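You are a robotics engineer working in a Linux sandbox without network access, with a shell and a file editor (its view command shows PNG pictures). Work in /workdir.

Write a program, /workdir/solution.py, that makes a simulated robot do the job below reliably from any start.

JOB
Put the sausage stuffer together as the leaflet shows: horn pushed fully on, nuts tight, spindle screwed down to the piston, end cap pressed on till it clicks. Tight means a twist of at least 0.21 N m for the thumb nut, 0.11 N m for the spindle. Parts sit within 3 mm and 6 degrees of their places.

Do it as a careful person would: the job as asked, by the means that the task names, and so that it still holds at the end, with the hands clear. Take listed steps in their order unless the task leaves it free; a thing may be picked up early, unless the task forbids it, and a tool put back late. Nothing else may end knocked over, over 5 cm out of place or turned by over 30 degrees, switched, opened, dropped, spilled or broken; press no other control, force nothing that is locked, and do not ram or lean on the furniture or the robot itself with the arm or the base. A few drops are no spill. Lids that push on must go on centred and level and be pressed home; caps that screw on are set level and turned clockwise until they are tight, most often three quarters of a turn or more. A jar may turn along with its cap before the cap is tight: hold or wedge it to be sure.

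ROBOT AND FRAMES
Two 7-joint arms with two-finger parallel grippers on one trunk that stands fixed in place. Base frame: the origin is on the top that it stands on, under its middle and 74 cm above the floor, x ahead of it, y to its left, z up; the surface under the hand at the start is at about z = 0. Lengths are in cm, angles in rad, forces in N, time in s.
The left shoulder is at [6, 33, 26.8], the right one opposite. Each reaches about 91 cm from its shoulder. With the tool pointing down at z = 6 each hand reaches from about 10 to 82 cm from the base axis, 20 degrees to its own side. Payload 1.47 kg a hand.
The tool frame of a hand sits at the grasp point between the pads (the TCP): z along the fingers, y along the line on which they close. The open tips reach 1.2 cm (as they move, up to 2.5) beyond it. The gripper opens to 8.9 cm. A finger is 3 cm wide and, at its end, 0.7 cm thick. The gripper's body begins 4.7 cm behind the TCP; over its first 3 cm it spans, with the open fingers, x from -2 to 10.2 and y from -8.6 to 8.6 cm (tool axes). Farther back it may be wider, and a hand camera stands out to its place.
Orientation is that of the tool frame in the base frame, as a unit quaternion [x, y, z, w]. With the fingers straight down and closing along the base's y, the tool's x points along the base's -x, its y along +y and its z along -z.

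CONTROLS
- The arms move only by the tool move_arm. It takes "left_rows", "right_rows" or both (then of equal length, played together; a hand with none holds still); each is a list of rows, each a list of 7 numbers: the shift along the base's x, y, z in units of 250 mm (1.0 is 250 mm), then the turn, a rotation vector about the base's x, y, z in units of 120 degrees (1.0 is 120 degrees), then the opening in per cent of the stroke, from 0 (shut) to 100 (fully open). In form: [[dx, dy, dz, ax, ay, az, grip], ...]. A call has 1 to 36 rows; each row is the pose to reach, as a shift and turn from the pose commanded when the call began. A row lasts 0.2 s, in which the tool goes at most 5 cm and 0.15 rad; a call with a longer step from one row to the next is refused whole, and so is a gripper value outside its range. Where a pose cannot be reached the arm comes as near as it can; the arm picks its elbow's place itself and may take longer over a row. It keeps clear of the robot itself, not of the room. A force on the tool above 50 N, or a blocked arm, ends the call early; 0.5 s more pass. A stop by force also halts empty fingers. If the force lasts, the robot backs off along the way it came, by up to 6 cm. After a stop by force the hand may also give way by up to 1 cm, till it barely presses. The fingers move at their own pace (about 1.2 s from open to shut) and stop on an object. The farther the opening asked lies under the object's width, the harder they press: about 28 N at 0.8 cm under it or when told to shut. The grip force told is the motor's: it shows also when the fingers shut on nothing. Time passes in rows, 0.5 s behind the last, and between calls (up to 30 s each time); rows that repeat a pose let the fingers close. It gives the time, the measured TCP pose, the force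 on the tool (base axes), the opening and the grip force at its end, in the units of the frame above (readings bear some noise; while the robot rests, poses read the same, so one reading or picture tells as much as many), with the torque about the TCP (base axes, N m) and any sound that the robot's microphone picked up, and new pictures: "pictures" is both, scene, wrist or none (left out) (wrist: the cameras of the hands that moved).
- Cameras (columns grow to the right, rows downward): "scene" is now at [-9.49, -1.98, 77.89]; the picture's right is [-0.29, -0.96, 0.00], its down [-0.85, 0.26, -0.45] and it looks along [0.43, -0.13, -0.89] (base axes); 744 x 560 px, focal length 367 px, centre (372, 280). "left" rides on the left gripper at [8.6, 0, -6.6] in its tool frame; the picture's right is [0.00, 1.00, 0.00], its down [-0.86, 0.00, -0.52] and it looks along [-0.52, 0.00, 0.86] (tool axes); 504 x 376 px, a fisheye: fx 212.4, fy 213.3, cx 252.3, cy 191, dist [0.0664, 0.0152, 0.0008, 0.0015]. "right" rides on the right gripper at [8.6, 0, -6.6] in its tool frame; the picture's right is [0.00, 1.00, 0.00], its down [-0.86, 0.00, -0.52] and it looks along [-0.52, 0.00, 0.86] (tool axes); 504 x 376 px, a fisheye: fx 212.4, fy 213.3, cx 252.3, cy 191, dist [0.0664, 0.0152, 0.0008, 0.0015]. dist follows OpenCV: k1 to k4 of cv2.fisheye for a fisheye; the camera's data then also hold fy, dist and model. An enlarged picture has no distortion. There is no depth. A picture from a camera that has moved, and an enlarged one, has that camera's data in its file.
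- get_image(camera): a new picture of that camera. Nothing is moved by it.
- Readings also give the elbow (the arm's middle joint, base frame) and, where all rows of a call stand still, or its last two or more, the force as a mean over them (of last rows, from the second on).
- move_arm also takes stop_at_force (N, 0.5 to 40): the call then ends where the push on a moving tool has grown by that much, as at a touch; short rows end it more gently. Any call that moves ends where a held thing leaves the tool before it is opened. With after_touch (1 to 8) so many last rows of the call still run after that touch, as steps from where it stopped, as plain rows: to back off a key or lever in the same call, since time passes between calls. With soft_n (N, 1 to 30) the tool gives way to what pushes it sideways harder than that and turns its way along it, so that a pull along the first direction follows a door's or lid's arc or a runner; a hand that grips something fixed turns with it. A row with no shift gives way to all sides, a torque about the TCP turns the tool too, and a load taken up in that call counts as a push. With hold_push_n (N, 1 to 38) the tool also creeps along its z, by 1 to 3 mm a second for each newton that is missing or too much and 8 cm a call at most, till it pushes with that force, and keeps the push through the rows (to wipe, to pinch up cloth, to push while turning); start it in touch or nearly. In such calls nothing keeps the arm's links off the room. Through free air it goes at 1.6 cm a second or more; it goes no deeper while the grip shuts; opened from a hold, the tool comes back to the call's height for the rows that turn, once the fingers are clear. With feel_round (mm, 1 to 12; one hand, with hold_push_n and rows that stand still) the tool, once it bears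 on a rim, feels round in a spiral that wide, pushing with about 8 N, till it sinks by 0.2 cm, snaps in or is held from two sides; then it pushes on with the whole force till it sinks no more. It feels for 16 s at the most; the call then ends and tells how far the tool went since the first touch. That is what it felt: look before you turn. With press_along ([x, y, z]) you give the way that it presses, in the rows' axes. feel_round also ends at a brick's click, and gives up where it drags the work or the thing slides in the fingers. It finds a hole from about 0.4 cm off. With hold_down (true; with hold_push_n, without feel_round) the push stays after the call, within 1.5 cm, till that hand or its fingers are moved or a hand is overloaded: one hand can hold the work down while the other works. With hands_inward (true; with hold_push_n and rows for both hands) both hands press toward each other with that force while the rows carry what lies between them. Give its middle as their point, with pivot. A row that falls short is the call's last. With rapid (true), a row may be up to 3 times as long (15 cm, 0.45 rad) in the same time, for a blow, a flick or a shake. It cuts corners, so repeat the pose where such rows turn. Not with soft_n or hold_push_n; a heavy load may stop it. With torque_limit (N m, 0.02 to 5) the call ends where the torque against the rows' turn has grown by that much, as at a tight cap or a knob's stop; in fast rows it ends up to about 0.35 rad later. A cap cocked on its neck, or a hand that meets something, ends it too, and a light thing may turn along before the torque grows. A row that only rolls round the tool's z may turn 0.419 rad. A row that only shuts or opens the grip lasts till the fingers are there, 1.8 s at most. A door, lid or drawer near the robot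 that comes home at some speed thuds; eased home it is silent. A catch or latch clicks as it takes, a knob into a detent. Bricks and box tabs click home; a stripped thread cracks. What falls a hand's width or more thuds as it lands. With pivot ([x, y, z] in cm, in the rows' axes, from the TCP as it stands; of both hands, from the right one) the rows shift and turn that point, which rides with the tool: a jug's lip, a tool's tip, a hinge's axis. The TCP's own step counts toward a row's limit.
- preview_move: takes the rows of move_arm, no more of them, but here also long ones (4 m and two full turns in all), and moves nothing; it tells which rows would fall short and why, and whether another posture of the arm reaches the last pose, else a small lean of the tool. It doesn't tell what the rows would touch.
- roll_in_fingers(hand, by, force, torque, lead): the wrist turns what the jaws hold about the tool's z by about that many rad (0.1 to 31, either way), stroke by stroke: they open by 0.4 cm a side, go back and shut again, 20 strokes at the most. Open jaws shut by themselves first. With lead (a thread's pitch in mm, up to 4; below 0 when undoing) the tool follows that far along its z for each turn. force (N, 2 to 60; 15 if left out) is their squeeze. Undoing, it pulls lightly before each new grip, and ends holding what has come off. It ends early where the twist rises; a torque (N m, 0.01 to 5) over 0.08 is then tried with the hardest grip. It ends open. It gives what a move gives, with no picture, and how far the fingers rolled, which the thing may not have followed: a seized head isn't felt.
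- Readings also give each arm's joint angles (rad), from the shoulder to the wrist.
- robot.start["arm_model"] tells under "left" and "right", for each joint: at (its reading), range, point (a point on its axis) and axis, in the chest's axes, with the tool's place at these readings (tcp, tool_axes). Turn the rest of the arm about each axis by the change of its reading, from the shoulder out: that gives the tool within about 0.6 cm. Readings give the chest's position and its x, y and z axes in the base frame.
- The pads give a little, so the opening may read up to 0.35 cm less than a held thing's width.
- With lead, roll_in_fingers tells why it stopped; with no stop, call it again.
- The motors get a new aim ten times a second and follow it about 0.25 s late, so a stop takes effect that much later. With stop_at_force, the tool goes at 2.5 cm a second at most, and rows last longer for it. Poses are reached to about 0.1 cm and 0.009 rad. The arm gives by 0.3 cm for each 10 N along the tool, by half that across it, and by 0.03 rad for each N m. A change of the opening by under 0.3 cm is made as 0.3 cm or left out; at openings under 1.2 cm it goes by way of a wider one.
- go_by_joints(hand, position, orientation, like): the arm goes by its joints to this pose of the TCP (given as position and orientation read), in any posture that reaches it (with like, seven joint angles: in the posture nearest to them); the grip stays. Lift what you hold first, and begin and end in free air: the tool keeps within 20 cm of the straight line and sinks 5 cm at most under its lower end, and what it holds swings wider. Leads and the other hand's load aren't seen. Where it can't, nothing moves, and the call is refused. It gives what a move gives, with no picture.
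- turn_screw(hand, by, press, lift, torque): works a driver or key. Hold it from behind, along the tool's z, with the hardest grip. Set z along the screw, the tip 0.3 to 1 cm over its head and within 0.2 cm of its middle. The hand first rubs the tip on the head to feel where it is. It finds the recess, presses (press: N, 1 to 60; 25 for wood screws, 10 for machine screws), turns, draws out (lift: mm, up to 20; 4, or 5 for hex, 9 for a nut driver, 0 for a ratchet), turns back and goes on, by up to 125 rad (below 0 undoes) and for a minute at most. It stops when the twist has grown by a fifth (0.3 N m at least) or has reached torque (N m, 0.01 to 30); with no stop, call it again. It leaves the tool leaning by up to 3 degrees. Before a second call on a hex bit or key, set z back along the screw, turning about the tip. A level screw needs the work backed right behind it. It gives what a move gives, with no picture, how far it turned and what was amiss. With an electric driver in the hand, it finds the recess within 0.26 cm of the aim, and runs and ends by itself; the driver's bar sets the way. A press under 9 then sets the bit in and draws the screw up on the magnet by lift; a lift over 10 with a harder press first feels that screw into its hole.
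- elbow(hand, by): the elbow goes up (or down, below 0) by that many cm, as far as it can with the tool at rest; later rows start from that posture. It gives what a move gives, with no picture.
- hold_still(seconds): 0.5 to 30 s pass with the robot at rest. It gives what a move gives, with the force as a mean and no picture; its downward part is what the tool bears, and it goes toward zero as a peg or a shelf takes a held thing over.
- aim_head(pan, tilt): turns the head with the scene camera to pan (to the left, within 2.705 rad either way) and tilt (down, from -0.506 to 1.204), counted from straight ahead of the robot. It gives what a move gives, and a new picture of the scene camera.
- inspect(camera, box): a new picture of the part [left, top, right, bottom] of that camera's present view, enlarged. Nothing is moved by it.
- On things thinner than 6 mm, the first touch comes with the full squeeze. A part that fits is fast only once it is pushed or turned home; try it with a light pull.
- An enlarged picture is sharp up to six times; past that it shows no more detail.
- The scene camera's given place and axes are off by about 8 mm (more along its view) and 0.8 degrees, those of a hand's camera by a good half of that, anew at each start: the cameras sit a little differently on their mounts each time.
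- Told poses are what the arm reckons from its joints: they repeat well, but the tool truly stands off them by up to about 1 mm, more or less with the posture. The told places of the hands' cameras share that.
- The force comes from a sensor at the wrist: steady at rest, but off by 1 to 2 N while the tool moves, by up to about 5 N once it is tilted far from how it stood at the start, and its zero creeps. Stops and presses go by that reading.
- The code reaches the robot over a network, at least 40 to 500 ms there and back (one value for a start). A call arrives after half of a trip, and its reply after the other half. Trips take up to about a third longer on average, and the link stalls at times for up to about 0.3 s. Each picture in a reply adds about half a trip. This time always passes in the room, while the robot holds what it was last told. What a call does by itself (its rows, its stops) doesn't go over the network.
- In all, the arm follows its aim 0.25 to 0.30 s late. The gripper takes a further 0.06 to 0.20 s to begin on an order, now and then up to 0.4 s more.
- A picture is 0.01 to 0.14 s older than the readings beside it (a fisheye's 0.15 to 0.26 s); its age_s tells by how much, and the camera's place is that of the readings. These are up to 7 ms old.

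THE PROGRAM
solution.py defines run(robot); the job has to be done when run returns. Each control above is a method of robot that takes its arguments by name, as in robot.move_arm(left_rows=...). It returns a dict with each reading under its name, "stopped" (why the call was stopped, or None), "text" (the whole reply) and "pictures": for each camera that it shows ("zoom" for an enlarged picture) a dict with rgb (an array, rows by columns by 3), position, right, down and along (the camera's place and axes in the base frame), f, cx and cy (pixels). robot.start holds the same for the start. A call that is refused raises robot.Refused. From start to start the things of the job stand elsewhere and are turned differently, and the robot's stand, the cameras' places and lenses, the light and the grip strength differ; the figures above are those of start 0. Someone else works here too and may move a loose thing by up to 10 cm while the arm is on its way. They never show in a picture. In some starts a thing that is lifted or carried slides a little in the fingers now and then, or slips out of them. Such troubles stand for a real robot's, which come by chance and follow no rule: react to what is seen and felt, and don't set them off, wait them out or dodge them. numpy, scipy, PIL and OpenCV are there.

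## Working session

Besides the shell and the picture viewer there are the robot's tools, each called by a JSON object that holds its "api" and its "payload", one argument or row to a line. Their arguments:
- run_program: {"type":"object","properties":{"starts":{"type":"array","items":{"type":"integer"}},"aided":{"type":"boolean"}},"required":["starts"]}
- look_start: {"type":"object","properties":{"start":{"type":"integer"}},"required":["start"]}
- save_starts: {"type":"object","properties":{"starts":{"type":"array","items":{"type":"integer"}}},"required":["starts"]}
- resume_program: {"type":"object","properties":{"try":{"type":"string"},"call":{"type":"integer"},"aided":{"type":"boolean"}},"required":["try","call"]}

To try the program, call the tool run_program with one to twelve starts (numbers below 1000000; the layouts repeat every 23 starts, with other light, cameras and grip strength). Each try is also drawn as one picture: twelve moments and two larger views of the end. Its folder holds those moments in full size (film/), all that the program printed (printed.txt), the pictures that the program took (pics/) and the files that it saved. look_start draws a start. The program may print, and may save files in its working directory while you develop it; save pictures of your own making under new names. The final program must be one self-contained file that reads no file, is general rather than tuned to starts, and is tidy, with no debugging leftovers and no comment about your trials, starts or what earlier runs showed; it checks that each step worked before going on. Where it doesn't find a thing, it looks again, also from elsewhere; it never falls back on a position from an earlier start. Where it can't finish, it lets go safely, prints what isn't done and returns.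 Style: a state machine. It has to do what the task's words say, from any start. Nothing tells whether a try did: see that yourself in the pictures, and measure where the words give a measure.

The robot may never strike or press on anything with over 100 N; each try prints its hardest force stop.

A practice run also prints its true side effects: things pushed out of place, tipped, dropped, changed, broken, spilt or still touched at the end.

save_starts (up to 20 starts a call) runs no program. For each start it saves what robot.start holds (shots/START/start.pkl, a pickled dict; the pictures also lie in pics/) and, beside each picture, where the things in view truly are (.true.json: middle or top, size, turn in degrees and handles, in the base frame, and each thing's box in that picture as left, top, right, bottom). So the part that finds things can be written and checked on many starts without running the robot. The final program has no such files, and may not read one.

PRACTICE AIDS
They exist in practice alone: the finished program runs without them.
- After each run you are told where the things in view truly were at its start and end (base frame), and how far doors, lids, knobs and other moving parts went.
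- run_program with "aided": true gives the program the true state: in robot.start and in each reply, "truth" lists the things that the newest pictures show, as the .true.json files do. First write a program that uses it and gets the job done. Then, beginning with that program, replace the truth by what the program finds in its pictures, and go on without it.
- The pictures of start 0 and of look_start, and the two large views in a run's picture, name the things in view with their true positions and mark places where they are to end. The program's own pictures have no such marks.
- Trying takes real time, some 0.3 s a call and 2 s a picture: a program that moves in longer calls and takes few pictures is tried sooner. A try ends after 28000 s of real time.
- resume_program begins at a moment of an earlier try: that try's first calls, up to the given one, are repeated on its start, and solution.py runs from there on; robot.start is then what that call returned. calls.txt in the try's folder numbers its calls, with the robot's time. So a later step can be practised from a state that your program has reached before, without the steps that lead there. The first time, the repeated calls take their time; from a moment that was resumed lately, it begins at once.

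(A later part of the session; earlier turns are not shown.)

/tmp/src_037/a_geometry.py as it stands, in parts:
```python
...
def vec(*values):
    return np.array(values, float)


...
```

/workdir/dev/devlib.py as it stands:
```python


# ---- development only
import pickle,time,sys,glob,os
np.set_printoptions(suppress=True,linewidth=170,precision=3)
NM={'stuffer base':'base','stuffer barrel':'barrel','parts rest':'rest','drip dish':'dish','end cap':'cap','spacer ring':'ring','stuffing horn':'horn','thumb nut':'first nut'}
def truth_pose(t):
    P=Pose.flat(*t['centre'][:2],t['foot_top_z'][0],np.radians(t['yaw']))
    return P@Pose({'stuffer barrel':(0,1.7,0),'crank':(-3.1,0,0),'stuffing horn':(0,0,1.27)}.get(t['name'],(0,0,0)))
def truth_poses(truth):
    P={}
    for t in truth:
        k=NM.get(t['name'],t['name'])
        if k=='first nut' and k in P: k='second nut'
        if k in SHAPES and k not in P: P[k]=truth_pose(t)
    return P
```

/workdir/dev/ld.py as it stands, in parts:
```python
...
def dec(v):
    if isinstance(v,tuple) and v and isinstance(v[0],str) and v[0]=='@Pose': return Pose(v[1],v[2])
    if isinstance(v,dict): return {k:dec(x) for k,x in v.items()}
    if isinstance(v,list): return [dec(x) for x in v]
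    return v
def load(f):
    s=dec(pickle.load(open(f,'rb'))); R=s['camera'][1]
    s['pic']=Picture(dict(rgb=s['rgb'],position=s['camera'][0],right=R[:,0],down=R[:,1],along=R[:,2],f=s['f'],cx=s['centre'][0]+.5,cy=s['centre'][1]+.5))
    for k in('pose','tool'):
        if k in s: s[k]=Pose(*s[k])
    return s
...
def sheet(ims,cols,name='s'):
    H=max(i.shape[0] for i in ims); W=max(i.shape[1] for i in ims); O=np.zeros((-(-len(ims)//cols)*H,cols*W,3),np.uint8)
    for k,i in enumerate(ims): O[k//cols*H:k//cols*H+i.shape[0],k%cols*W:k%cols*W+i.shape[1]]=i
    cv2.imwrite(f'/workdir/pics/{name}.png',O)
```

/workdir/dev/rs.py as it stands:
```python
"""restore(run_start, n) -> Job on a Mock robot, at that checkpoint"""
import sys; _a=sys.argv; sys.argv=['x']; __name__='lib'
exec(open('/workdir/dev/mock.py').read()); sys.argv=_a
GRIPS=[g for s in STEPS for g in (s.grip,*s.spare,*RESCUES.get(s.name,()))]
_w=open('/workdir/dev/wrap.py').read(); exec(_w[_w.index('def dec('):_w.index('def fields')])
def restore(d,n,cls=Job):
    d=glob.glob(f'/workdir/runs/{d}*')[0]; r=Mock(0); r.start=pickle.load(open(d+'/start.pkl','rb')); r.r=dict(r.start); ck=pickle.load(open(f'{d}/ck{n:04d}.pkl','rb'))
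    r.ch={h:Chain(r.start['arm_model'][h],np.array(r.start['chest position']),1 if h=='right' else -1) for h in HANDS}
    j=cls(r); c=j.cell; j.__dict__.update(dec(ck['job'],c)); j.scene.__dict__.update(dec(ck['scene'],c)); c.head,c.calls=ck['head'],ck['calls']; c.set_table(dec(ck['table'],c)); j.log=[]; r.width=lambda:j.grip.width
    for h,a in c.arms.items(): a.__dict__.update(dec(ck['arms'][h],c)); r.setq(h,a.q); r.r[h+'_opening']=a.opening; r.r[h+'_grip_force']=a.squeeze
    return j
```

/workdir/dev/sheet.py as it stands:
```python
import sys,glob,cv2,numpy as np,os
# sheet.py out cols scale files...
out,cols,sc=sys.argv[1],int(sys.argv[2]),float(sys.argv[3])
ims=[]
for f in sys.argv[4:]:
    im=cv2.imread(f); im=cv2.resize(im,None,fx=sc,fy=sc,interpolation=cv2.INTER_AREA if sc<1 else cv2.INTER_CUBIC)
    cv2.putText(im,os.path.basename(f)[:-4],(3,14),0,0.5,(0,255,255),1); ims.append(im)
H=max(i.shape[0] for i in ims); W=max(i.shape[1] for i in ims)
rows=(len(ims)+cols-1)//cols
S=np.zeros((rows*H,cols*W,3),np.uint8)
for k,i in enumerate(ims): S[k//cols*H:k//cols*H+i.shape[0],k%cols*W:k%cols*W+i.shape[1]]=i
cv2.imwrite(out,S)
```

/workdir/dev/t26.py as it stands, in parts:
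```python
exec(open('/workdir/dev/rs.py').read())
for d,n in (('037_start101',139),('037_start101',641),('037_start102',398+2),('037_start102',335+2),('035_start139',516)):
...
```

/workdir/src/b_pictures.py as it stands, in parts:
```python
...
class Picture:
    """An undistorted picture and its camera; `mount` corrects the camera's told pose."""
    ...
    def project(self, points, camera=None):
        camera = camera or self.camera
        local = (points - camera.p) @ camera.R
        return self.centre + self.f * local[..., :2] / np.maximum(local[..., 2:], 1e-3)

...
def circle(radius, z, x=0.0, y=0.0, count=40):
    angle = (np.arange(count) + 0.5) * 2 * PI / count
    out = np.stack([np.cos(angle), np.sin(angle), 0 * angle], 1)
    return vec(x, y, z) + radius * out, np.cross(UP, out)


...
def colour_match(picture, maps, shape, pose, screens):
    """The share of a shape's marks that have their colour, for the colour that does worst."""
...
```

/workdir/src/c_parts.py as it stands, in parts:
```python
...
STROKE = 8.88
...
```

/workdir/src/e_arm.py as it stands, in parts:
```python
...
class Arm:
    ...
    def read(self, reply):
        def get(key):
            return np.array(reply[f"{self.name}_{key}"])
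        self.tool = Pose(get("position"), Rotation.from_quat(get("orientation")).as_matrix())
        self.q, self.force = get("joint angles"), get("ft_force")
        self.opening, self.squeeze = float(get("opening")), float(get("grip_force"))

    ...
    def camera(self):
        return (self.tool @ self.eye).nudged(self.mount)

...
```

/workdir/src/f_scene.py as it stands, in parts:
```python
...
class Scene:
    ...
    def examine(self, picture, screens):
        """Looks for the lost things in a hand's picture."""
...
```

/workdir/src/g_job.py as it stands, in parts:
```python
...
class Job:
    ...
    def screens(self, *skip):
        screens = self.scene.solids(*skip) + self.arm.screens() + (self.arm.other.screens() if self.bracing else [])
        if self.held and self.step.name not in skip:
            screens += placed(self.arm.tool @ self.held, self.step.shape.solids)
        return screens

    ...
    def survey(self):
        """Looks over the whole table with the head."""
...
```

{"api": "run_program", "payload": {
  "starts": [1000,1001,1002,1003,1004,1005],
  "aided": true
}}

```text
start 1000: the program ran to its end; ended at 1720 s after 784 calls; force stops 0; side effects: none; picture: runs/039_start1000/film.png
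truly, at the start (base frame, cm): stuffer base middle [39.3, -19.6, 7.9], turned -9.0 degrees; drip dish middle [18.6, -59.0, 1.1], turned 163.0 degrees; stuffer barrel middle [19.3, -31.7, 5.0], turned -54.0 degrees; stuffing horn middle [26.7, 4.6, 2.7], turned -76.0 degrees; piston middle [45.6, -62.7, 2.1], turned 4.0 degrees; crossbar middle [40.3, -40.4, 0.6], turned 72.0 degrees; spacer ring middle [36.5, 19.3, 0.4], turned -154.0 degrees; crank middle [43.0, 1.0, 2.2], turned 144.0 degrees; thumb nut middle [25.0, -44.1, 0.7], turned 177.0 degrees; thumb nut middle [23.9, -13.8, 0.7], turned 150.0 degrees; spindle middle [28.2, -1.8, 6.6], turned -76.0 degrees; end cap middle [14.1, -2.9, 0.9], turned 31.0 degrees; leaflet middle [60.6, -17.9, 13.3], turned -90.0 degrees; parts rest middle [27.3, 1.6, 1.6], turned -76.0 degrees
truly, at the end (base frame, cm): stuffer base middle [39.3, -19.7, 7.9], turned -9.0 degrees; drip dish middle [38.4, -25.9, 2.1], turned -116.0 degrees; stuffer barrel middle [39.7, -16.9, 6.0], turned -8.0 degrees; stuffing horn middle [38.8, -23.3, 5.2], turned -8.0 degrees; piston middle [40.0, -15.2, 9.9], turned 55.0 degrees; crossbar middle [40.1, -15.2, 13.6], turned 171.0 degrees; spacer ring middle [40.0, -15.2, 21.3], turned 170.0 degrees; crank middle [43.4, -15.2, 23.6], turned 0.0 degrees; thumb nut middle [45.7, -16.1, 14.9], turned -101.0 degrees; thumb nut middle [34.3, -14.3, 14.9], turned 97.0 degrees; spindle middle [40.1, -15.2, 18.0], turned -119.0 degrees; end cap middle [68.9, 27.5, 1.1], turned -160.0 degrees; parts rest middle [27.3, 1.5, 1.6], turned -76.0 degrees
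Not done: cap

start 1001: the program ran to its end; ended at 1785 s after 683 calls; force stops 0; side effects: none; picture: runs/039_start1001/film.png
truly, at the start (base frame, cm): stuffer base middle [29.9, 3.9, 7.9], turned -87.0 degrees; drip dish middle [9.8, 2.3, 1.1], turned -38.0 degrees; stuffer barrel middle [31.5, -14.3, 5.0], turned -132.0 degrees; stuffing horn middle [33.6, 25.2, 2.7], turned -86.0 degrees; piston middle [19.0, -38.3, 2.1], turned 9.0 degrees; crossbar middle [45.0, -29.5, 0.6], turned -80.0 degrees; spacer ring middle [25.1, 20.1, 0.4], turned -166.0 degrees; crank middle [46.7, -3.3, 2.2], turned -91.0 degrees; thumb nut middle [41.5, -16.0, 0.7], turned -51.0 degrees; thumb nut middle [37.8, -24.7, 0.7], turned 24.0 degrees; spindle middle [34.0, 18.7, 6.6], turned -86.0 degrees; end cap middle [46.3, 24.3, 0.9], turned -65.0 degrees; leaflet middle [61.3, -0.2, 13.3], turned -91.0 degrees; parts rest middle [33.7, 22.2, 1.6], turned -86.0 degrees
truly, at the end (base frame, cm): stuffer base middle [29.9, 3.9, 7.9], turned -87.0 degrees; drip dish middle [23.6, 3.6, 2.1], turned -155.0 degrees; stuffer barrel middle [43.1, -13.7, 4.2], turned -144.0 degrees; stuffing horn middle [33.6, 25.2, 2.7], turned -86.0 degrees; piston middle [19.0, -38.3, 2.1], turned 9.0 degrees; crossbar middle [50.6, -43.0, 0.6], turned -79.0 degrees; spacer ring middle [25.1, 20.1, 0.4], turned -166.0 degrees; crank middle [43.3, 4.1, 2.2], turned -98.0 degrees; thumb nut middle [49.0, -16.8, 0.7], turned -102.0 degrees; thumb nut middle [37.0, -25.9, 0.7], turned -39.0 degrees; spindle middle [34.0, 18.7, 6.6], turned -86.0 degrees; end cap middle [46.3, 24.3, 0.9], turned -65.0 degrees
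Not done: barrel, horn, piston, crossbar, first nut, second nut, spindle, ring, crank, cap

start 1002: the program ran to its end; ended at 321 s after 211 calls; force stops 0; side effects: none; picture: runs/039_start1002/film.png
truly, at the start (base frame, cm): stuffer base middle [30.2, -11.8, 7.9], turned -92.0 degrees; drip dish middle [13.6, -51.3, 1.1], turned -132.0 degrees; stuffer barrel middle [8.1, -20.3, 5.0], turned 154.0 degrees; stuffing horn middle [33.2, 8.5, 2.7], turned -84.0 degrees; piston middle [46.6, -42.2, 2.1], turned -47.0 degrees; crossbar middle [25.8, -28.3, 0.6], turned 15.0 degrees; spacer ring middle [23.7, 0.6, 0.4], turned 91.0 degrees; crank middle [19.8, 20.0, 2.2], turned 175.0 degrees; thumb nut middle [21.7, -49.6, 0.7], turned -112.0 degrees; thumb nut middle [40.8, -28.9, 0.7], turned 90.0 degrees; spindle middle [33.8, 2.0, 6.6], turned -84.0 degrees; end cap middle [49.1, 15.6, 0.9], turned 95.0 degrees; leaflet middle [59.2, -11.4, 13.3], turned -83.0 degrees; parts rest middle [33.4, 5.5, 1.6], turned -84.0 degrees
truly, at the end (base frame, cm): stuffer base middle [30.2, -11.8, 7.9], turned -92.0 degrees; drip dish middle [23.9, -11.6, 2.1], turned -162.0 degrees; stuffer barrel middle [32.4, 24.0, 5.0], turned -132.0 degrees; stuffing horn middle [33.2, 8.5, 2.7], turned -84.0 degrees; piston middle [46.6, -42.2, 2.1], turned -47.0 degrees; crossbar middle [25.8, -28.3, 0.6], turned 15.0 degrees; spacer ring middle [23.7, 0.6, 0.4], turned 91.0 degrees; crank middle [19.8, 20.0, 2.2], turned 175.0 degrees; thumb nut middle [21.7, -49.6, 0.7], turned -112.0 degrees; thumb nut middle [40.8, -28.9, 0.7], turned 90.0 degrees; spindle middle [33.8, 2.0, 6.6], turned -84.0 degrees; end cap middle [49.1, 15.6, 0.9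], turned 95.0 degrees
Not done: barrel, horn, piston, crossbar, first nut, second nut, spindle, ring, crank, cap

start 1003: the program ran to its end; ended at 2376 s after 1156 calls; force stops 0; side effects: none; picture: runs/039_start1003/film.png
truly, at the start (base frame, cm): stuffer base middle [32.9, -5.4, 7.9], turned -89.0 degrees; drip dish middle [30.1, -46.2, 1.1], turned -144.0 degrees; stuffer barrel middle [7.2, -21.4, 5.0], turned -82.0 degrees; stuffing horn middle [30.3, 15.2, 2.7], turned -118.0 degrees; piston middle [46.3, -37.9, 2.1], turned -15.0 degrees; crossbar middle [26.2, -30.2, 0.6], turned 173.0 degrees; spacer ring middle [45.3, 6.1, 0.4], turned 23.0 degrees; crank middle [11.6, 4.6, 2.2], turned -85.0 degrees; thumb nut middle [11.9, -7.7, 0.7], turned 77.0 degrees; thumb nut middle [37.2, -19.0, 0.7], turned 164.0 degrees; spindle middle [27.1, 9.5, 6.6], turned -118.0 degrees; end cap middle [18.4, 10.3, 0.9], turned -145.0 degrees; parts rest middle [28.8, 12.6, 1.6], turned -118.0 degrees; leaflet middle [60.0, -5.8, 13.3], turned -91.0 degrees
truly, at the end (base frame, cm): stuffer base middle [32.9, -5.4, 7.9], turned -89.0 degrees; drip dish middle [26.5, -5.5, 2.1], turned -123.0 degrees; stuffer barrel middle [35.7, -5.3, 6.0], turned -90.0 degrees; stuffing horn middle [29.2, -5.3, 5.1], turned -90.0 degrees; piston middle [37.4, -5.3, 9.9], turned -32.0 degrees; crossbar middle [37.4, -5.3, 13.6], turned -88.0 degrees; spacer ring middle [37.4, -5.3, 21.3], turned 31.0 degrees; crank middle [37.4, -8.5, 23.8], turned -89.0 degrees; thumb nut middle [37.6, -11.1, 14.9], turned -112.0 degrees; thumb nut middle [37.3, 0.5, 14.9], turned 159.0 degrees; spindle middle [37.4, -5.3, 18.0], turned -149.0 degrees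; end cap middle [37.4, -5.3, 23.6], turned -134.0 degrees
The stuffer is put together.

start 1004: the program ran to its end; ended at 2088 s after 897 calls; force stops 0; side effects: st barrel on the floor; picture: runs/039_start1004/film.png
truly, at the start (base frame, cm): stuffer base middle [32.0, -16.3, 7.9], turned -59.0 degrees; drip dish middle [6.6, -22.2, 1.1], turned 30.0 degrees; stuffer barrel middle [12.0, -10.9, 5.0], turned -173.0 degrees; stuffing horn middle [21.5, 15.2, 2.7], turned -101.0 degrees; piston middle [28.9, -33.3, 2.1], turned 20.0 degrees; crossbar middle [42.3, -38.4, 0.6], turned -103.0 degrees; spacer ring middle [34.0, 16.7, 0.4], turned 41.0 degrees; crank middle [35.7, 6.0, 2.2], turned -162.0 degrees; thumb nut middle [14.6, -20.9, 0.7], turned -173.0 degrees; thumb nut middle [31.9, -43.4, 0.7], turned 101.0 degrees; spindle middle [20.2, 8.8, 6.6], turned -101.0 degrees; end cap middle [40.5, 12.6, 0.9], turned -34.0 degrees; leaflet middle [61.0, -10.1, 13.3], turned -90.0 degrees; parts rest middle [20.9, 12.3, 1.6], turned -101.0 degrees
truly, at the end (base frame, cm): stuffer base middle [32.0, -16.3, 7.9], turned -59.0 degrees; drip dish middle [26.7, -19.5, 2.1], turned -92.0 degrees; stuffer barrel middle [14.6, 51.5, -70.8], turned -61.0 degrees; stuffing horn middle [21.5, 15.2, 2.7], turned -101.0 degrees; piston middle [28.9, -33.3, 2.1], turned 20.0 degrees; crossbar middle [42.3, -38.4, 0.6], turned -103.0 degrees; spacer ring middle [34.0, 16.7, 0.4], turned 41.0 degrees; crank middle [35.7, 6.0, 2.2], turned -162.0 degrees; thumb nut middle [14.6, -20.9, 0.7], turned -173.0 degrees; thumb nut middle [31.9, -43.4, 0.7], turned 101.0 degrees; spindle middle [20.2, 8.8, 6.6], turned -101.0 degrees; end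 cap middle [40.5, 12.6, 0.9], turned -34.0 degrees
Not done: barrel, horn, piston, crossbar, first nut, second nut, spindle, ring, crank, cap

start 1005: the program ran to its end; ended at 1733 s after 886 calls; force stops 0; side effects: none; picture: runs/039_start1005/film.png
truly, at the start (base frame, cm): stuffer base middle [22.1, -2.7, 7.9], turned -84.0 degrees; drip dish middle [9.6, -18.6, 1.1], turned -177.0 degrees; stuffer barrel middle [35.5, -17.6, 5.0], turned 94.0 degrees; stuffing horn middle [25.1, 21.8, 2.7], turned -80.0 degrees; piston middle [20.9, -48.0, 2.1], turned -28.0 degrees; crossbar middle [36.6, -29.1, 0.6], turned 136.0 degrees; spacer ring middle [39.7, 26.7, 0.4], turned 34.0 degrees; crank middle [38.9, 13.6, 2.2], turned 28.0 degrees; thumb nut middle [40.7, -44.7, 0.7], turned -36.0 degrees; thumb nut middle [25.8, -21.5, 0.7], turned -90.0 degrees; spindle middle [26.2, 15.4, 6.6], turned -80.0 degrees; end cap middle [15.5, 21.5, 0.9], turned -94.0 degrees; leaflet middle [56.1, -1.8, 13.3], turned -90.0 degrees; parts rest middle [25.6, 18.8, 1.6], turned -80.0 degrees
truly, at the end (base frame, cm): stuffer base middle [22.1, -2.7, 7.9], turned -84.0 degrees; drip dish middle [15.8, -3.4, 2.1], turned -177.0 degrees; stuffer barrel middle [29.6, -20.8, 4.6], turned 164.0 degrees; stuffing horn middle [25.1, 21.8, 2.7], turned -80.0 degrees; piston middle [20.9, -48.0, 2.1], turned -28.0 degrees; crossbar middle [37.0, -29.2, 0.6], turned 134.0 degrees; spacer ring middle [39.7, 26.7, 0.4], turned 34.0 degrees; crank middle [38.9, 13.6, 2.2], turned 28.0 degrees; thumb nut middle [40.7, -44.7, 0.7], turned -36.0 degrees; thumb nut middle [22.3, -20.8, 0.7], turned -95.0 degrees; spindle middle [26.2, 15.4, 6.6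], turned -80.0 degrees; end cap middle [15.5, 21.5, 0.9], turned -94.0 degrees
Not done: barrel, horn, piston, crossbar, first nut, second nut, spindle, ring, crank, cap
```

```bash
cd /workdir; for s in 1000 1001 1002 1003 1004 1005; do echo "--- $s"; grep -E "TROUBLE|DROPPED|TRUTH|REFUSED" runs/039_start$s/log.txt | cut -c1-130 | uniq -c | sed 's/^ *1 //' | head -44; done
```

```text
--- 1000
   TROUBLE it isn't where it was
   TROUBLE the fingers don't hold it (they are 2.3 cm apart)
   DROPPED transit at [46.  12.2 15.6] lean 0.09
   TROUBLE dropped
   TRUTH [([39.4, 12.1, 1.2], [-0.8, 3.1], -90.0)]
   DROPPED transit at [ 44.6 -23.2  23.8] lean 0.05
   TROUBLE dropped
   TRUTH []
      4    TROUBLE it lies the other way round
   TROUBLE it had to be pushed clear
   TROUBLE it lies the other way round
   DROPPED lift at [28.2 -1.6 19.2] lean 0.0
   TROUBLE dropped
   TRUTH [([28.1, -1.8, 6.6], [0.8, 12.4], -66.0)]
   DROPPED lift at [36.5 19.3 15.7] lean 0.0
   TROUBLE dropped
   TRUTH [([36.9, 19.0, 0.4], [0.0, 0.8], -159.0)]
   DROPPED transit at [44.2 -5.9 21.6] lean 0.01
   TROUBLE dropped
   TRUTH [([41.7, -4.5, 1.3], [-0.4, 2.9], 117.0)]
   DROPPED transit at [ 29.2 -13.9  26.2] lean 0.02
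   TROUBLE dropped
   TRUTH [([59.3, 24.0, 1.1], [-0.3, 2.6], 20.0)]
   TROUBLE it had to be pushed clear
     14    TROUBLE neither hand can get at it
--- 1001
   TROUBLE it lies too badly for this grasp
   DROPPED transit at [32.4 -7.6 32.9] lean 0.02
   TROUBLE dropped
   TRUTH [([43.4, -17.2, 4.2], [-1.3, 9.6], -160.0)]
      4    TROUBLE it isn't where it was
   TROUBLE it had to be pushed clear
      4    TROUBLE it isn't where it was
   TROUBLE it had to be pushed clear
      4    TROUBLE it isn't where it was
   TROUBLE it had to be pushed clear
--- 1002
   DROPPED transit at [ 25.2 -29.3  17.8] lean 0.2
   TROUBLE dropped
   TRUTH [([22.9, -38.4, 1.1], [0.0, 2.2], -70.0)]
      5    TROUBLE it doesn't show in the fingers
     11    TROUBLE no grasp brings it to its seat
--- 1003
   DROPPED transit at [ 32.6 -33.1  17. ] lean 0.07
   TROUBLE dropped
   TRUTH [([31.0, -39.4, 1.1], [0.0, 2.2], -171.0)]
   TROUBLE it isn't where it was
   DROPPED transit at [ 46.4 -28.1  24.2] lean 0.01
   TROUBLE dropped
   TRUTH [([50.7, -34.3, 2.1], [0.0, 4.2], -62.0)]
   DROPPED transit at [ 30.3 -20.4  20.4] lean 0.01
   TROUBLE dropped
   TRUTH [([30.1, -27.1, 0.6], [0.0, 1.2], -178.0)]
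   DROPPED transit at [32.5 -8.6 21.7] lean 0.0
   TROUBLE dropped
   TRUTH [([27.8, -9.5, 3.1], [1.6, 4.6], -49.0), ([37.2, -19.0, 0.7], [0.0, 1.4], 164.0)]
      2    TROUBLE it isn't where it was
   TROUBLE it lies too badly for this grasp
   TROUBLE it isn't where it was
   TROUBLE it had to be pushed clear
   DROPPED lift at [27.1  9.5 23. ] lean 0.0
   TROUBLE dropped
   TRUTH [([27.0, 9.6, 6.6], [0.8, 12.4], -119.0)]
   DROPPED transit at [42.9  2.6 33.8] lean 0.01
   TROUBLE dropped
   TRUTH [([48.0, 3.4, 0.4], [0.0, 0.8], 34.0)]
   DROPPED lift at [11.3  7.8 15.6] lean 0.0
   TROUBLE dropped
   TRUTH [([10.5, 15.4, 2.2], [0.0, 4.4], -85.0)]
      2    TROUBLE it isn't where it was
   DROPPED transit at [28.1  0.5 25.9] lean 0.01
   TROUBLE dropped
   TRUTH [([23.4, 3.5, 0.9], [0.0, 1.7], -138.0)]
   TROUBLE it lies the other way round
--- 1004
   DROPPED lift at [  6.5 -21.9  13. ] lean 0.5
   TROUBLE dropped
   TRUTH [([7.2, -22.3, 1.1], [0.0, 2.2], 27.0)]
   DROPPED transit at [ 18.1 -13.7  32.8] lean 0.14
   TROUBLE dropped
   TRUTH [([16.0, 49.1, -69.6], [-75.2, -64.1], -60.0)]
      4    TROUBLE it isn't where it was
   TROUBLE it had to be pushed clear
      4    TROUBLE it isn't where it was
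   TROUBLE it had to be pushed clear
      4    TROUBLE it isn't where it was
   TROUBLE it had to be pushed clear
--- 1005
   DROPPED lift at [  9.7 -18.8  12.6] lean 0.0
   TROUBLE dropped
   TRUTH [([9.7, -17.8, 1.1], [0.0, 2.2], -179.0)]
     10    TROUBLE the base isn't where it was
   DROPPED lift at [ 33.9 -17.8  21.2] lean 0.01
   TROUBLE dropped
   TRUTH [([25.3, -25.5, 4.6], [-0.6, 9.9], 160.0)]
      4    TROUBLE it isn't where it was
   TROUBLE it had to be pushed clear
      4    TROUBLE it isn't where it was
   TROUBLE neither hand can get at it
      4    TROUBLE it isn't where it was
   TROUBLE neither hand can get at it
```

```bash
cd /workdir; awk '/===== barrel/,0' runs/039_start1002/log.txt | cut -c1-170 | head -30; echo; awk '/===== dish/,/===== barrel/' runs/039_start1005/log.txt | grep -vE "^#|move_arm" | cut -c1-170 | head -50
```

```text
===== barrel {}
#147 t=222 real=245 barrel seek left
#147 t=222 real=245 barrel approach left
   #155 see_near sup 0.64 d [-0.05 -0.01  0.  ] [ 0.   0.  -0.1] at [  8.   -20.3    6.17] -0.1
#155 t=233 real=255 barrel take right
   #156 move_arm right stop_at_force=8.0 ->  [  7.64 -19.95  13.63] F [-0.1, 1.1, 0.5] M [-0.12, -0.02, 0.02] open 7.35 0.0
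   #157 see_near sup 0.64 d [0.03 0.01 0.  ] [ 0.   0.  -0.1] at [  8.03 -20.29   6.17] -0.1
   #158 move_arm right stop_at_force=8.0 ->  [  7.32 -21.54  10.54] F [0.0, 0.9, 0.3] M [-0.09, -0.02, 0.02] open 7.35 0.1
#160 t=246 real=267 barrel carry right
#160 t=246 real=267 barrel set_down right
   #167 see_load sup 0.28 d [ 0.05 -0.08  0.16] [0.2 0.3 0. ] at [21.75  7.37 21.91] -77.8
   #168 see_load sup 0.38 d [ 0.98 -0.05  0.22] [  0.1 -16.7   0.2] at [21.58  8.14 21.4 ] -76.4
   TROUBLE it doesn't show in the fingers
#168 t=258 real=285 barrel recover right
#169 t=260 real=287 barrel seek right
#169 t=260 real=287 barrel carry right
#169 t=260 real=287 barrel set_down right
   #172 see_load sup 0.28 d [ 0.07 -0.11  0.15] [ 0.2  0.2 -0. ] at [34.31 19.67 21.91] -31.5
   #173 see_load sup 0.33 d [ 0.96 -0.05  0.23] [  0.1 -15.5  -0.3] at [33.7  20.08 21.42] -30.8
   TROUBLE it doesn't show in the fingers
#173 t=266 real=298 barrel recover right
#174 t=269 real=300 barrel seek right
#174 t=269 real=300 barrel carry right
#174 t=269 real=300 barrel set_down right
   #177 see_load sup 0.25 d [ 0.06 -0.08  0.15] [0.2 0.2 0.4] at [34.31 22.55 21.91] -31.5
   #178 see_load sup 0.33 d [ 0.95 -0.03  0.25] [  0.1 -15.8  -0.3] at [33.71 22.97 21.39] -31.3
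   TROUBLE it doesn't show in the fingers
#178 t=273 real=309 barrel recover right
#179 t=276 real=311 barrel seek right
#179 t=276 real=311 barrel carry right

===== dish {'mode': 'lift', 'row': 1}
   #58 survey found {'dish': (9.8, -18.7, 0.0, 0, 0), 'piston': (21.3, -48.1, 0.0, 0, 0), 'crossbar': (36.9, -29.1, 0.0, 136, 0), 'first nut': (26.0, -21.5, 0.0, 0, 0), '
   #63 hunt found {} lost ['barrel']
   #68 hunt found {} lost ['barrel']
   #74 hunt found {} lost ['barrel']
   #79 hunt found {} lost ['barrel']
   #87 hunt found {} lost ['barrel']
   #93 hunt found {} lost ['barrel']
   #102 hunt found {} lost ['barrel']
   #112 survey found {} lost ['barrel']
   #117 hunt found {} lost ['barrel']
   #123 hunt found {} lost ['barrel']
   #130 hunt found {} lost ['barrel']
   #136 hunt found {} lost ['barrel']
   #145 hunt found {} lost ['barrel']
   #153 hunt found {} lost ['barrel']
   #157 hunt found {} lost ['barrel']
   #167 survey found {} lost ['barrel']
   #172 hunt found {} lost ['barrel']
   #177 hunt found {} lost ['barrel']
   #184 hunt found {} lost ['barrel']
   #190 hunt found {} lost ['barrel']
   #199 see_near sup 0.78 d [-0.15  0.01  0.  ] [0. 0. 0.] at [  9.7  -18.71   1.1 ] 0.0
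   #201 see_near sup 0.83 d [-0.02  0.01  0.  ] [0. 0. 0.] at [  9.68 -18.7    1.1 ] 0.0
   DROPPED lift at [  9.7 -18.8  12.6] lean 0.0
   TROUBLE dropped
   TRUTH [([9.7, -17.8, 1.1], [0.0, 2.2], -179.0)]
   #212 see_near sup 0.79 d [0.08 0.81 0.  ] [-0.2 -0.2  0. ] at [  9.76 -17.89   1.1 ] 0.0
   #214 see_near sup 0.87 d [-0.03  0.04  0.02] [0.  0.2 0. ] at [  9.73 -17.85   1.13] 0.0
   #230 see_load sup 0.64 d [0.   0.02 0.04] [-0.1 -0.5  0. ] at [15.91 -3.41 14.47] -17.3
   #231 see_seat sup 0.36 d [-0.11  0.03 -0.  ] [ 0.  0. -0.] at [15.77 -3.37  1.9 ] 5.8
   TROUBLE the base isn't where it was
   #241 hunt found {'base': (22.2, -2.7, 0.0, -84, 0)} lost ['barrel']
   #253 survey found {} lost ['barrel']
   #258 hunt found {'barrel': (33.8, -17.8, 0.0, 94, 0)} lost []
   #277 see_load sup 0.68 d [ 0.03 -0.01 -0.02] [ 0.1  0.5 -0. ] at [15.94 -3.43 14.54] -44.9
   #278 see_seat sup 0.38 d [-0.13  0.01  0.  ] [0. 0. 0.] at [15.79 -3.37  1.9 ] 5.8
   TROUBLE the base isn't where it was
   #287 hunt found {'base': (22.2, -2.7, 0.0, -83, 0)} lost []
   #295 see_load sup 0.70 d [ 0.02  0.02 -0.01] [-0.  0.  0.] at [15.93 -3.53 14.57] 167.6
   #296 see_seat sup 0.38 d [-0.16  0.08  0.  ] [ 0.   0.  -0.4] at [15.76 -3.36  1.9 ] 5.8
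   TROUBLE the base isn't where it was
   #304 hunt found {'base': (22.2, -2.7, 0.0, -84, 0)} lost []
   #312 see_load sup 0.73 d [-0.01 -0.01  0.  ] [ 0.1  0.3 -0. ] at [15.96 -3.49 14.51] -59.5
   #313 see_seat sup 0.39 d [-0.11 -0.01  0.  ] [ 0.  0. -0.] at [15.79 -3.38  1.9 ] 5.8
   TROUBLE the base isn't where it was
   #321 hunt found {'base': (22.2, -2.8, 0.0, -84, 0)} lost []
   #329 see_load sup 0.71 d [ 0.   -0.02 -0.01] [-0.1 -0.1 -0. ] at [15.93 -3.54 14.52] -121.5
   #330 see_seat sup 0.38 d [-0.16  0.03  0.  ] [ 0.  0. -0.] at [15.76 -3.38  1.9 ] 5.8
   TROUBLE the base isn't where it was
```

```bash
cd /workdir && R=runs/039_start; python dev/sheet.py pics/s.png 4 0.75 ${R}1002/v0167* ${R}1002/v0168* ${R}1005/v0231* ${R}1005/v0063* ${R}1005/v0068* ${R}1005/v0258* $(ls ${R}1001/v*hunt* | tail -1) $(ls ${R}1005/v*hunt* | tail -1)
```

```text
(no output)
```

View /workdir/pics/s.png

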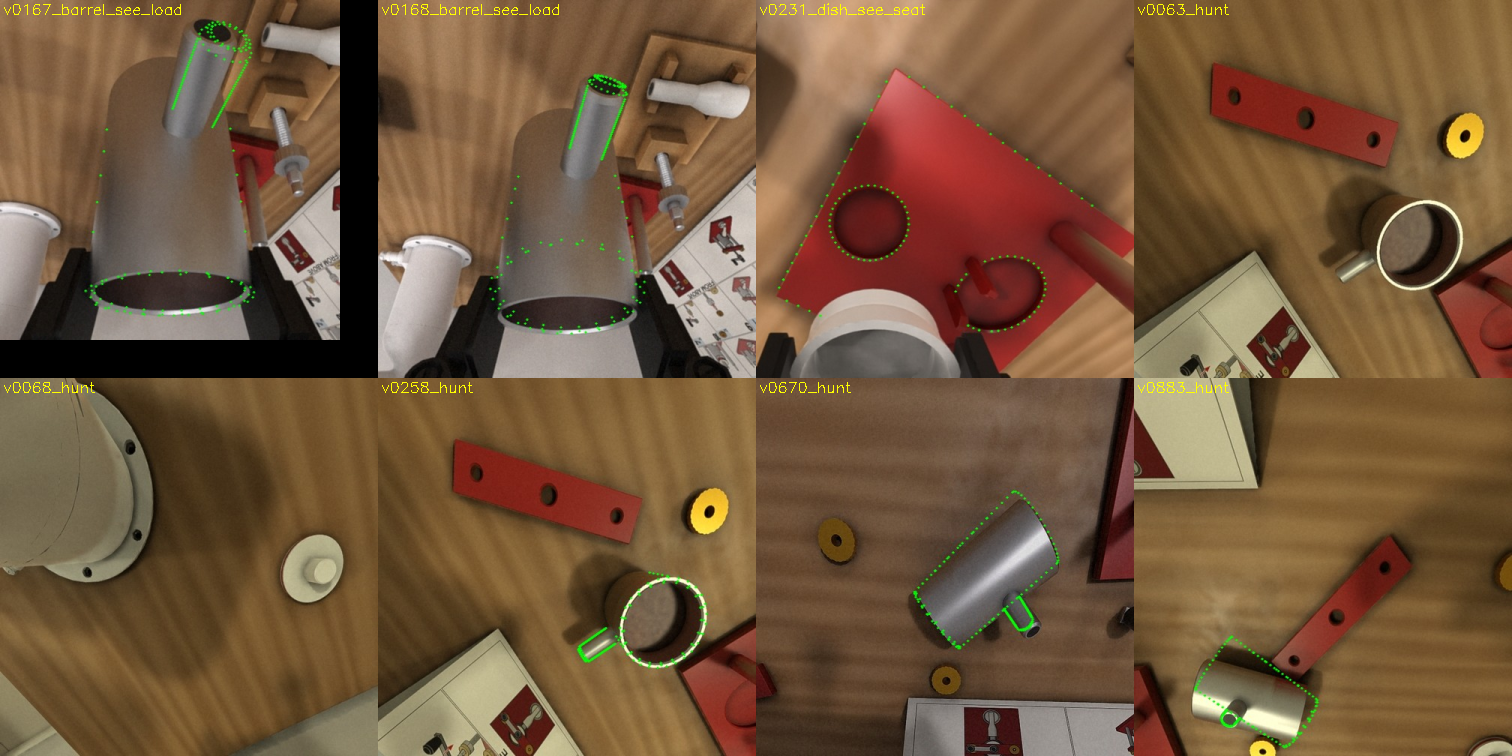

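```bash
cd /workdir && awk '/===== second nut/,/===== spindle/' runs/039_start1000/log.txt | grep -E "found|see_near|TROU|shove|set_down" | cut -c1-130 | head -40; awk '/===== cap/,0' runs/039_start1000/log.txt | grep -E "found|see_near|TROU|shove|set_down|move_arm" | cut -c1-170 | head -14
```

```text
   #501 see_near sup 0.94 d [-0.01 -0.1   0.  ] [0. 0. 0.] at [ 23.88 -13.66   1.4 ] 0.0
   #503 see_near sup 0.94 d [-0.01 -0.02  0.  ] [0. 0. 0.] at [ 23.87 -13.68   1.4 ] 0.0
   #728 see_near sup 0.81 d [-0.11 -0.19  0.  ] [0. 0. 0.] at [14.06 -2.86  0.7 ] 0.0
   #729 move_arm left stop_at_force=8.0 ->  [14.07 -2.79  6.36] F [-0.5, -1.0, 0.1] M [0.14, -0.04, -0.03] open 3.68 0.1
   #730 see_near sup 0.86 d [-0.04  0.02  0.  ] [0. 0. 0.] at [14.02 -2.84  0.7 ] 0.0
   #731 move_arm left stop_at_force=8.0 ->  [14.03 -2.92  2.78] F [-0.8, -1.1, 0.3] M [0.15, -0.08, -0.03] open 3.68 0.1
   #735 move_arm left  ->  [ 29.16 -13.86  26.15] F [-0.5, -0.6, 0.0] M [0.09, -0.05, -0.05] open 3.72 0.0 heard: thud
   TROUBLE dropped
   #743 hunt found {} lost ['cap']
   #751 survey found {'cap': (8.2, 3.5, 1.1, -91, 89)} lost []
#751 t=1627 real=1802 cap shove left
   #756 move_arm right stop_at_force=4.0 ->  [8.32 5.59 3.27] F [-1.4, -0.4, -0.2] M [0.05, -0.17, 0.0] open 0.0 22.8
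   #757 move_arm right stop_at_force=7.0 ->  [ 9.92 -0.08  3.16] F [-1.6, -0.3, -0.2] M [0.02, -0.19, 0.01] open 0.0 23.1
   TROUBLE it had to be pushed clear
   #768 hunt found {'cap': (6.6, 4.9, 1.1, -174, 89)} lost []
#768 t=1664 real=1830 cap shove right
```

```bash
cd /workdir && cat dev/t24.py; for p in dish barrel horn piston crossbar nut spindle ring crank cap; do for w in see_seat see_load; do echo -n "$p $w: "; for d in runs/03[459]*; do awk -v p=$p -v w=$w '/^#/{on=($0 ~ p)} on && $2==w && $3=="sup"{print $4}' $d/log.txt; done | sort -n | awk '{a[NR]=$1} END{print NR, a[1],a[2],a[3],a[4], "p10",a[int(NR*.1)+1], "med",a[int(NR/2)]}'; done; done
```

```text
"""t24.py file name x y : all resting shapes of a part near (x,y) in a hunt/survey picture"""
exec(open('/workdir/dev/ld.py').read())
def cands(f,name,at,r=6):
    s=load(f); p=s['pic']; at=vec(*at[:2],0)
    spots=level_grid(np.arange(-r,r,.5),np.arange(-r,r,.5)).reshape(-1,3)+at; maps=colour_maps(p,at+level_grid(np.arange(-20,20,2.),np.arange(-20,20,2.)).reshape(-1,3)); out=[]
    for i,sh in enumerate([SHAPES[name]]+FALLS.get(name,[])):
        c=[(float(a*colour_match(p,maps,sh,R,[])),float(a),R) for R,a in sightings(p,maps,sh,spots,[])]
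        if c: b=max(c,key=lambda c:c[0]); out.append('%d: %.2f (sup %.2f) at %s'%(i,b[0],b[1],b[2].p[:2].round(1)))
    print(f[-22:],name,' | '.join(out))
if __name__=='__main__': cands(sys.argv[1],sys.argv[2],[float(v) for v in sys.argv[3:5]])
dish see_seat: 37 0.36 0.36 0.37 0.37 p10 0.37 med 0.63
dish see_load: 76 0.29 0.37 0.51 0.54 p10 0.68 med 0.78
barrel see_seat: 22 0.43 0.47 0.49 0.51 p10 0.49 med 0.66
barrel see_load: 64 0.21 0.23 0.24 0.25 p10 0.28 med 0.74
horn see_seat: 21 0.56 0.62 0.64 0.67 p10 0.64 med 0.73
horn see_load: 83 0.42 0.44 0.44 0.45 p10 0.49 med 0.87
piston see_seat: 20 0.57 0.59 0.59 0.60 p10 0.59 med 0.71
piston see_load: 53 0.53 0.54 0.57 0.59 p10 0.63 med 0.69
crossbar see_seat: 20 0.77 0.79 0.82 0.82 p10 0.82 med 0.86
crossbar see_load: 45 0.39 0.53 0.55 0.57 p10 0.58 med 0.64
nut see_seat: 36 0.44 0.44 0.46 0.47 p10 0.47 med 0.65
nut see_load: 76 0.57 0.64 0.65 0.77 p10 0.80 med 0.85
spindle see_seat: 15 0.47 0.49 0.50 0.51 p10 0.49 med 0.58
spindle see_load: 30 0.74 0.77 0.78 0.78 p10 0.78 med 0.83
ring see_seat: 15 0.73 0.73 0.76 0.77 p10 0.73 med 0.79
ring see_load: 30 0.72 0.73 0.75 0.77 p10 0.77 med 0.81
crank see_seat: 14 0.55 0.60 0.60 0.61 p10 0.60 med 0.66
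crank see_load: 39 0.29 0.39 0.41 0.56 p10 0.56 med 0.70
cap see_seat: 12 0.54 0.55 0.60 0.60 p10 0.55 med 0.62
cap see_load: 37 0.44 0.45 0.51 0.52 p10 0.52 med 0.72
```

```bash
cd /workdir && awk '/===== first nut/,/===== second/' runs/039_start1000/log.txt | grep -E "found|see_near|TROU|shove|set_down|DROP" | cut -c1-130 | head -34; awk '/===== cap/,0' runs/039_start1000/log.txt | grep -E "found|TROU" | cut -c1-170 | head -8;  python dev/t24.py runs/039_start1005/h0063.pkl barrel 33.8 -17.8; R=runs/039_start1000; python dev/sheet.py pics/s.png 6 0.6 $(ls $R/v03[6-9]*nut_see_near* $R/v04[0-2]*nut_see_near*| head -10) $R/v0768_hunt.jpg $R/v0743_hunt.jpg
```

```text
   #345 see_near sup 0.99 d [ 0.14 -0.17  0.  ] [0. 0. 0.] at [ 25.   -44.01   1.4 ] 0.0
   #347 see_near sup 0.94 d [0.01 0.02 0.  ] [0. 0. 0.] at [ 25.01 -43.99   1.4 ] 0.0
   DROPPED transit at [ 44.6 -23.2  23.8] lean 0.05
   TROUBLE dropped
   #361 hunt found {'first nut': (48.2, -28.6, 0.0, 0, 0)} lost []
   #366 see_near sup 0.59 d [-0.1   0.02 -0.02] [1.4 3.5 0. ] at [ 48.07 -28.59   1.38] 0.0
   #367 see_near sup 0.68 d [ 0.06 -0.05 -0.  ] [-0.4  0.3  6.9] at [ 48.23 -28.67  -0.  ] 6.9
   TROUBLE it lies the other way round
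   #377 see_near sup 0.68 d [ 0.07 -0.09  0.02] [ 0.2  2.1 -0. ] at [ 48.3  -28.76   0.02] -0.0
   #378 see_near sup 0.69 d [ 0.13 -0.1  -0.03] [-0.7 -2.3  0. ] at [ 48.37 -28.76   1.37] 0.0
   TROUBLE it lies the other way round
   #387 see_near sup 0.59 d [-0.29  0.13 -0.03] [1.8 5.6 0. ] at [ 48.07 -28.63   1.34] 0.0
   #388 see_near sup 0.67 d [-0.16  0.09  0.  ] [-0.4  2.1 10.1] at [ 48.25 -28.69  -0.03] 10.1
   TROUBLE it lies the other way round
   #395 see_near sup 0.68 d [-0.02  0.04  0.02] [ -0.2   1.6 -10.5] at [ 48.23 -28.64  -0.  ] -10.5
   #396 see_near sup 0.73 d [ 0.02  0.02 -0.03] [-2.  -2.8  0. ] at [ 48.27 -28.64   1.34] 0.0
   TROUBLE it lies the other way round
#398 t=644 real=715 first nut shove right
   TROUBLE it had to be pushed clear
   #411 hunt found {'first nut': (48.2, -28.6, 0.0, 0, 0)} lost []
   #417 see_near sup 0.58 d [-0.1  -0.   -0.02] [1.5 3.8 0. ] at [ 48.06 -28.59   1.38] 0.0
   #418 see_near sup 0.69 d [ 0.06 -0.08 -0.02] [ -0.3   0.3 -10.3] at [ 48.22 -28.67  -0.02] -10.3
   TROUBLE it lies the other way round
   #427 see_near sup 0.71 d [ 0.07 -0.07  0.03] [-0.7  1.3 -6.9] at [ 48.29 -28.73   0.01] -6.9
   #428 see_near sup 0.69 d [ 0.13 -0.06 -0.03] [-0.4 -2.1  0. ] at [ 48.36 -28.71   1.35] 0.0
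   #430 see_near sup 0.78 d [ 0.06 -0.04  0.01] [ 1.8 -2.1 -1.8] at [ 48.35 -28.77   0.03] -1.8
   #431 see_near sup 0.62 d [ 0.01 -0.07 -0.07] [ 5.9 -6.1  0. ] at [ 48.35 -28.78   1.34] 0.0
#434 t=714 real=776 first nut set_down left
   #455 see_near sup 0.84 d [0.81 1.82 0.  ] [ 0.7 -0.1  0. ] at [46.97 14.03  1.4 ] 0.0
   #456 see_near sup 0.31 d [0.61 1.77 0.02] [0.7 4.  0. ] at [46.78 13.99  0.02] 0.0
   #458 see_near sup 0.93 d [ 0.04 -0.01  0.  ] [-0.3  0.2  0. ] at [47.02 14.02  1.41] 0.0
   #459 see_near sup 0.27 d [-0.28 -0.21  0.05] [-0.9  3.9 -1.6] at [46.69 13.84  0.05] -1.6
   TROUBLE dropped
   #743 hunt found {} lost ['cap']
   #751 survey found {'cap': (8.2, 3.5, 1.1, -91, 89)} lost []
   TROUBLE it had to be pushed clear
   #768 hunt found {'cap': (6.6, 4.9, 1.1, -174, 89)} lost []
   TROUBLE neither hand can get at it
   TROUBLE neither hand can get at it
   TROUBLE neither hand can get at it
39_start1005/h0063.pkl barrel 0: 0.55 (sup 0.67) at [ 33.9 -17.8] | 1: 0.30 (sup 0.42) at [ 35.8 -16.6] | 2: 0.22 (sup 0.34) at [ 35.9 -17.5]
```

View /workdir/pics/s.png

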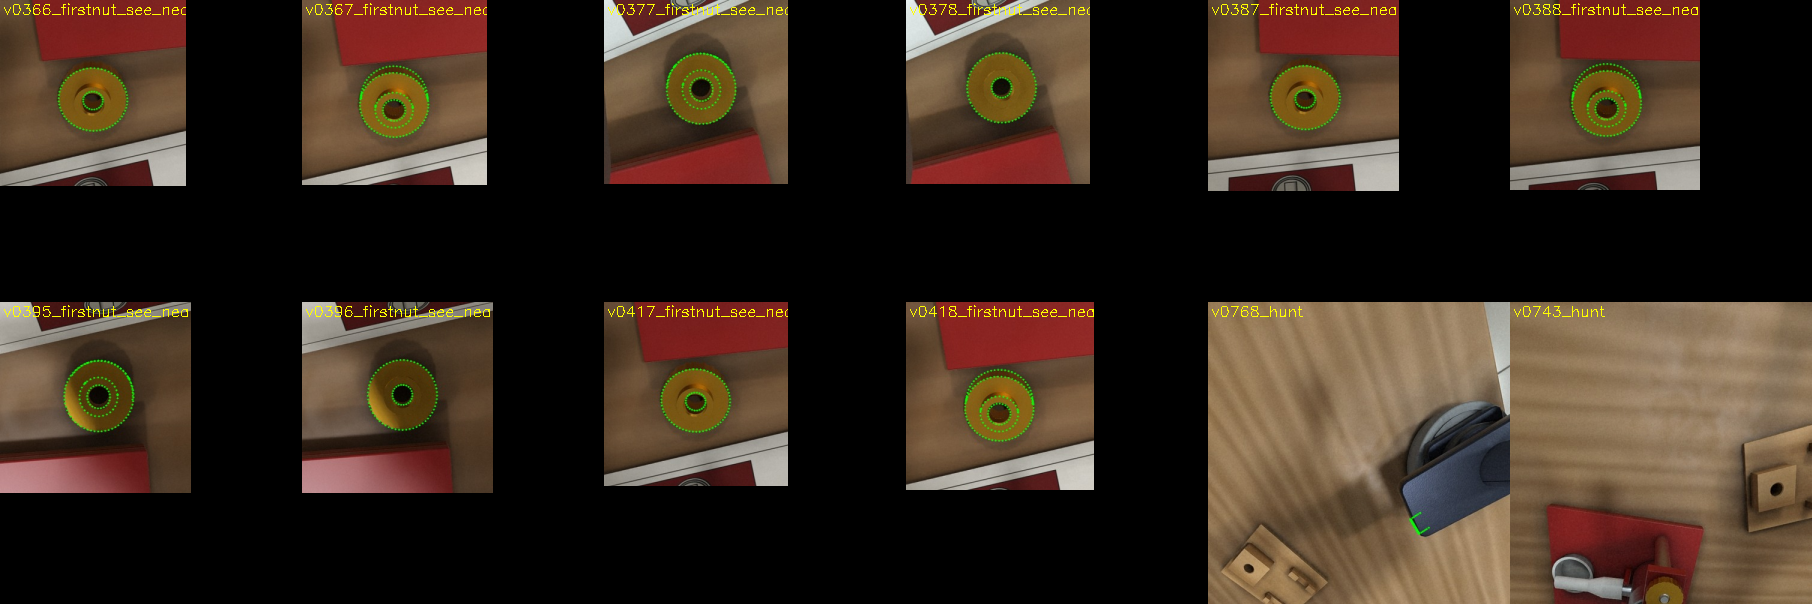

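```bash
cd /workdir && cat > dev/t27.py <<'E'
"""replay of a hunt/survey picture: t27.py run_start n [name]"""
exec(open('/workdir/dev/rs.py').read())
def replay(d,n,show=None):
    dd=glob.glob(f'/workdir/runs/{d}*')[0]; f=glob.glob(f'{dd}/[hm]{n:04d}.pkl')[0]; s=pickle.load(open(f,'rb'))
    j=restore(d,max(k for k in (int(x[-8:-4]) for x in glob.glob(dd+'/ck*')) if k<n)); c=j.cell; sc=j.scene
    for h,a in c.arms.items(): a.q=s['q'][h]; a.tool=dec(s['tools'][h],c); a.opening=STROKE
    def mk(p,R): return Picture(dict(rgb=s['rgb'],position=p,right=R[:,0],down=R[:,1],along=R[:,2],f=s['f'],cx=s['centre'][0]+.5,cy=s['centre'][1]+.5))
    if isinstance(sc.__dict__.get('missed'),type(None)): sc.missed={}
    sc.looks+=1; before=set(sc.lost); t=time.time()
    global sightings; s0=sightings
    def spy(p,maps,sh,spots,scr):
        r=s0(p,maps,sh,spots,scr)
        if show: print('   ',round(sh.lies.tilt,1),[(P.p[:2].round(1).tolist(),round(float(a),2),round(float(colour_match(p,maps,sh,P,scr)),2)) for P,a in sorted(r,key=lambda x:-x[1])[:3]])
        return r
    sightings=spy
    if '/h' in f[-10:]:
        pic=mk(*s['camera']); a=min(c.arms.values(),key=lambda a:np.linalg.norm(a.camera.p-pic.camera.p)); sc.examine(pic,a.screens())
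    else: pic=mk(*s['told']); sc.survey(pic)
    sightings=s0
    print(d,n,{k:(sc.poses[k].p.round(1).tolist(),round(sc.poses[k].tilt,2)) for k in before-set(sc.lost)},'lost',list(sc.lost),round(time.time()-t,1),'s'); return j,pic
if len(sys.argv)>2: replay(sys.argv[1],int(sys.argv[2]),True)
E
OMP_NUM_THREADS=1 python dev/t27.py 039_start1005 63; python - <<'E'
exec(open('/workdir/dev/ld.py').read())
ims=[]
for f in ('runs/039_start1000/h0768.pkl','runs/039_start1000/m0751.pkl'):
    p=load(f)['pic']; print(p.camera.p.round(1)); im=p.rgb[:,:,::-1].copy()
    for z,col in((0,(0,255,0)),(10,(255,0,0)),(20,(0,0,255))):
        for u in p.project(np.r_[circle(5,z)[0],[[0,0,z]]]): cv2.circle(im,tuple(int(v) for v in u),2,col,-1)
    if 'm07' in f:
        u=p.project(vec(4,0,0)).astype(int); im=im[max(u[1]-330,0):u[1]+170,u[0]-250:u[0]+250]
    ims.append(im)
ims.append(cv2.imread('runs/039_start1000/film.png')[-560:,:700])
sheet(ims,3)
E
```

```text
    0.0 [([47.4, -20.4], 0.44, 0.5), ([34.0, -19.2], 0.34, 0.99), ([53.2, -20.4], 0.33, 0.0)]
039_start1005 63 {} lost ['barrel'] 2.7 s
[ 9.3 -6.8 32.1]
[-10.2  -0.3  77.8]
```

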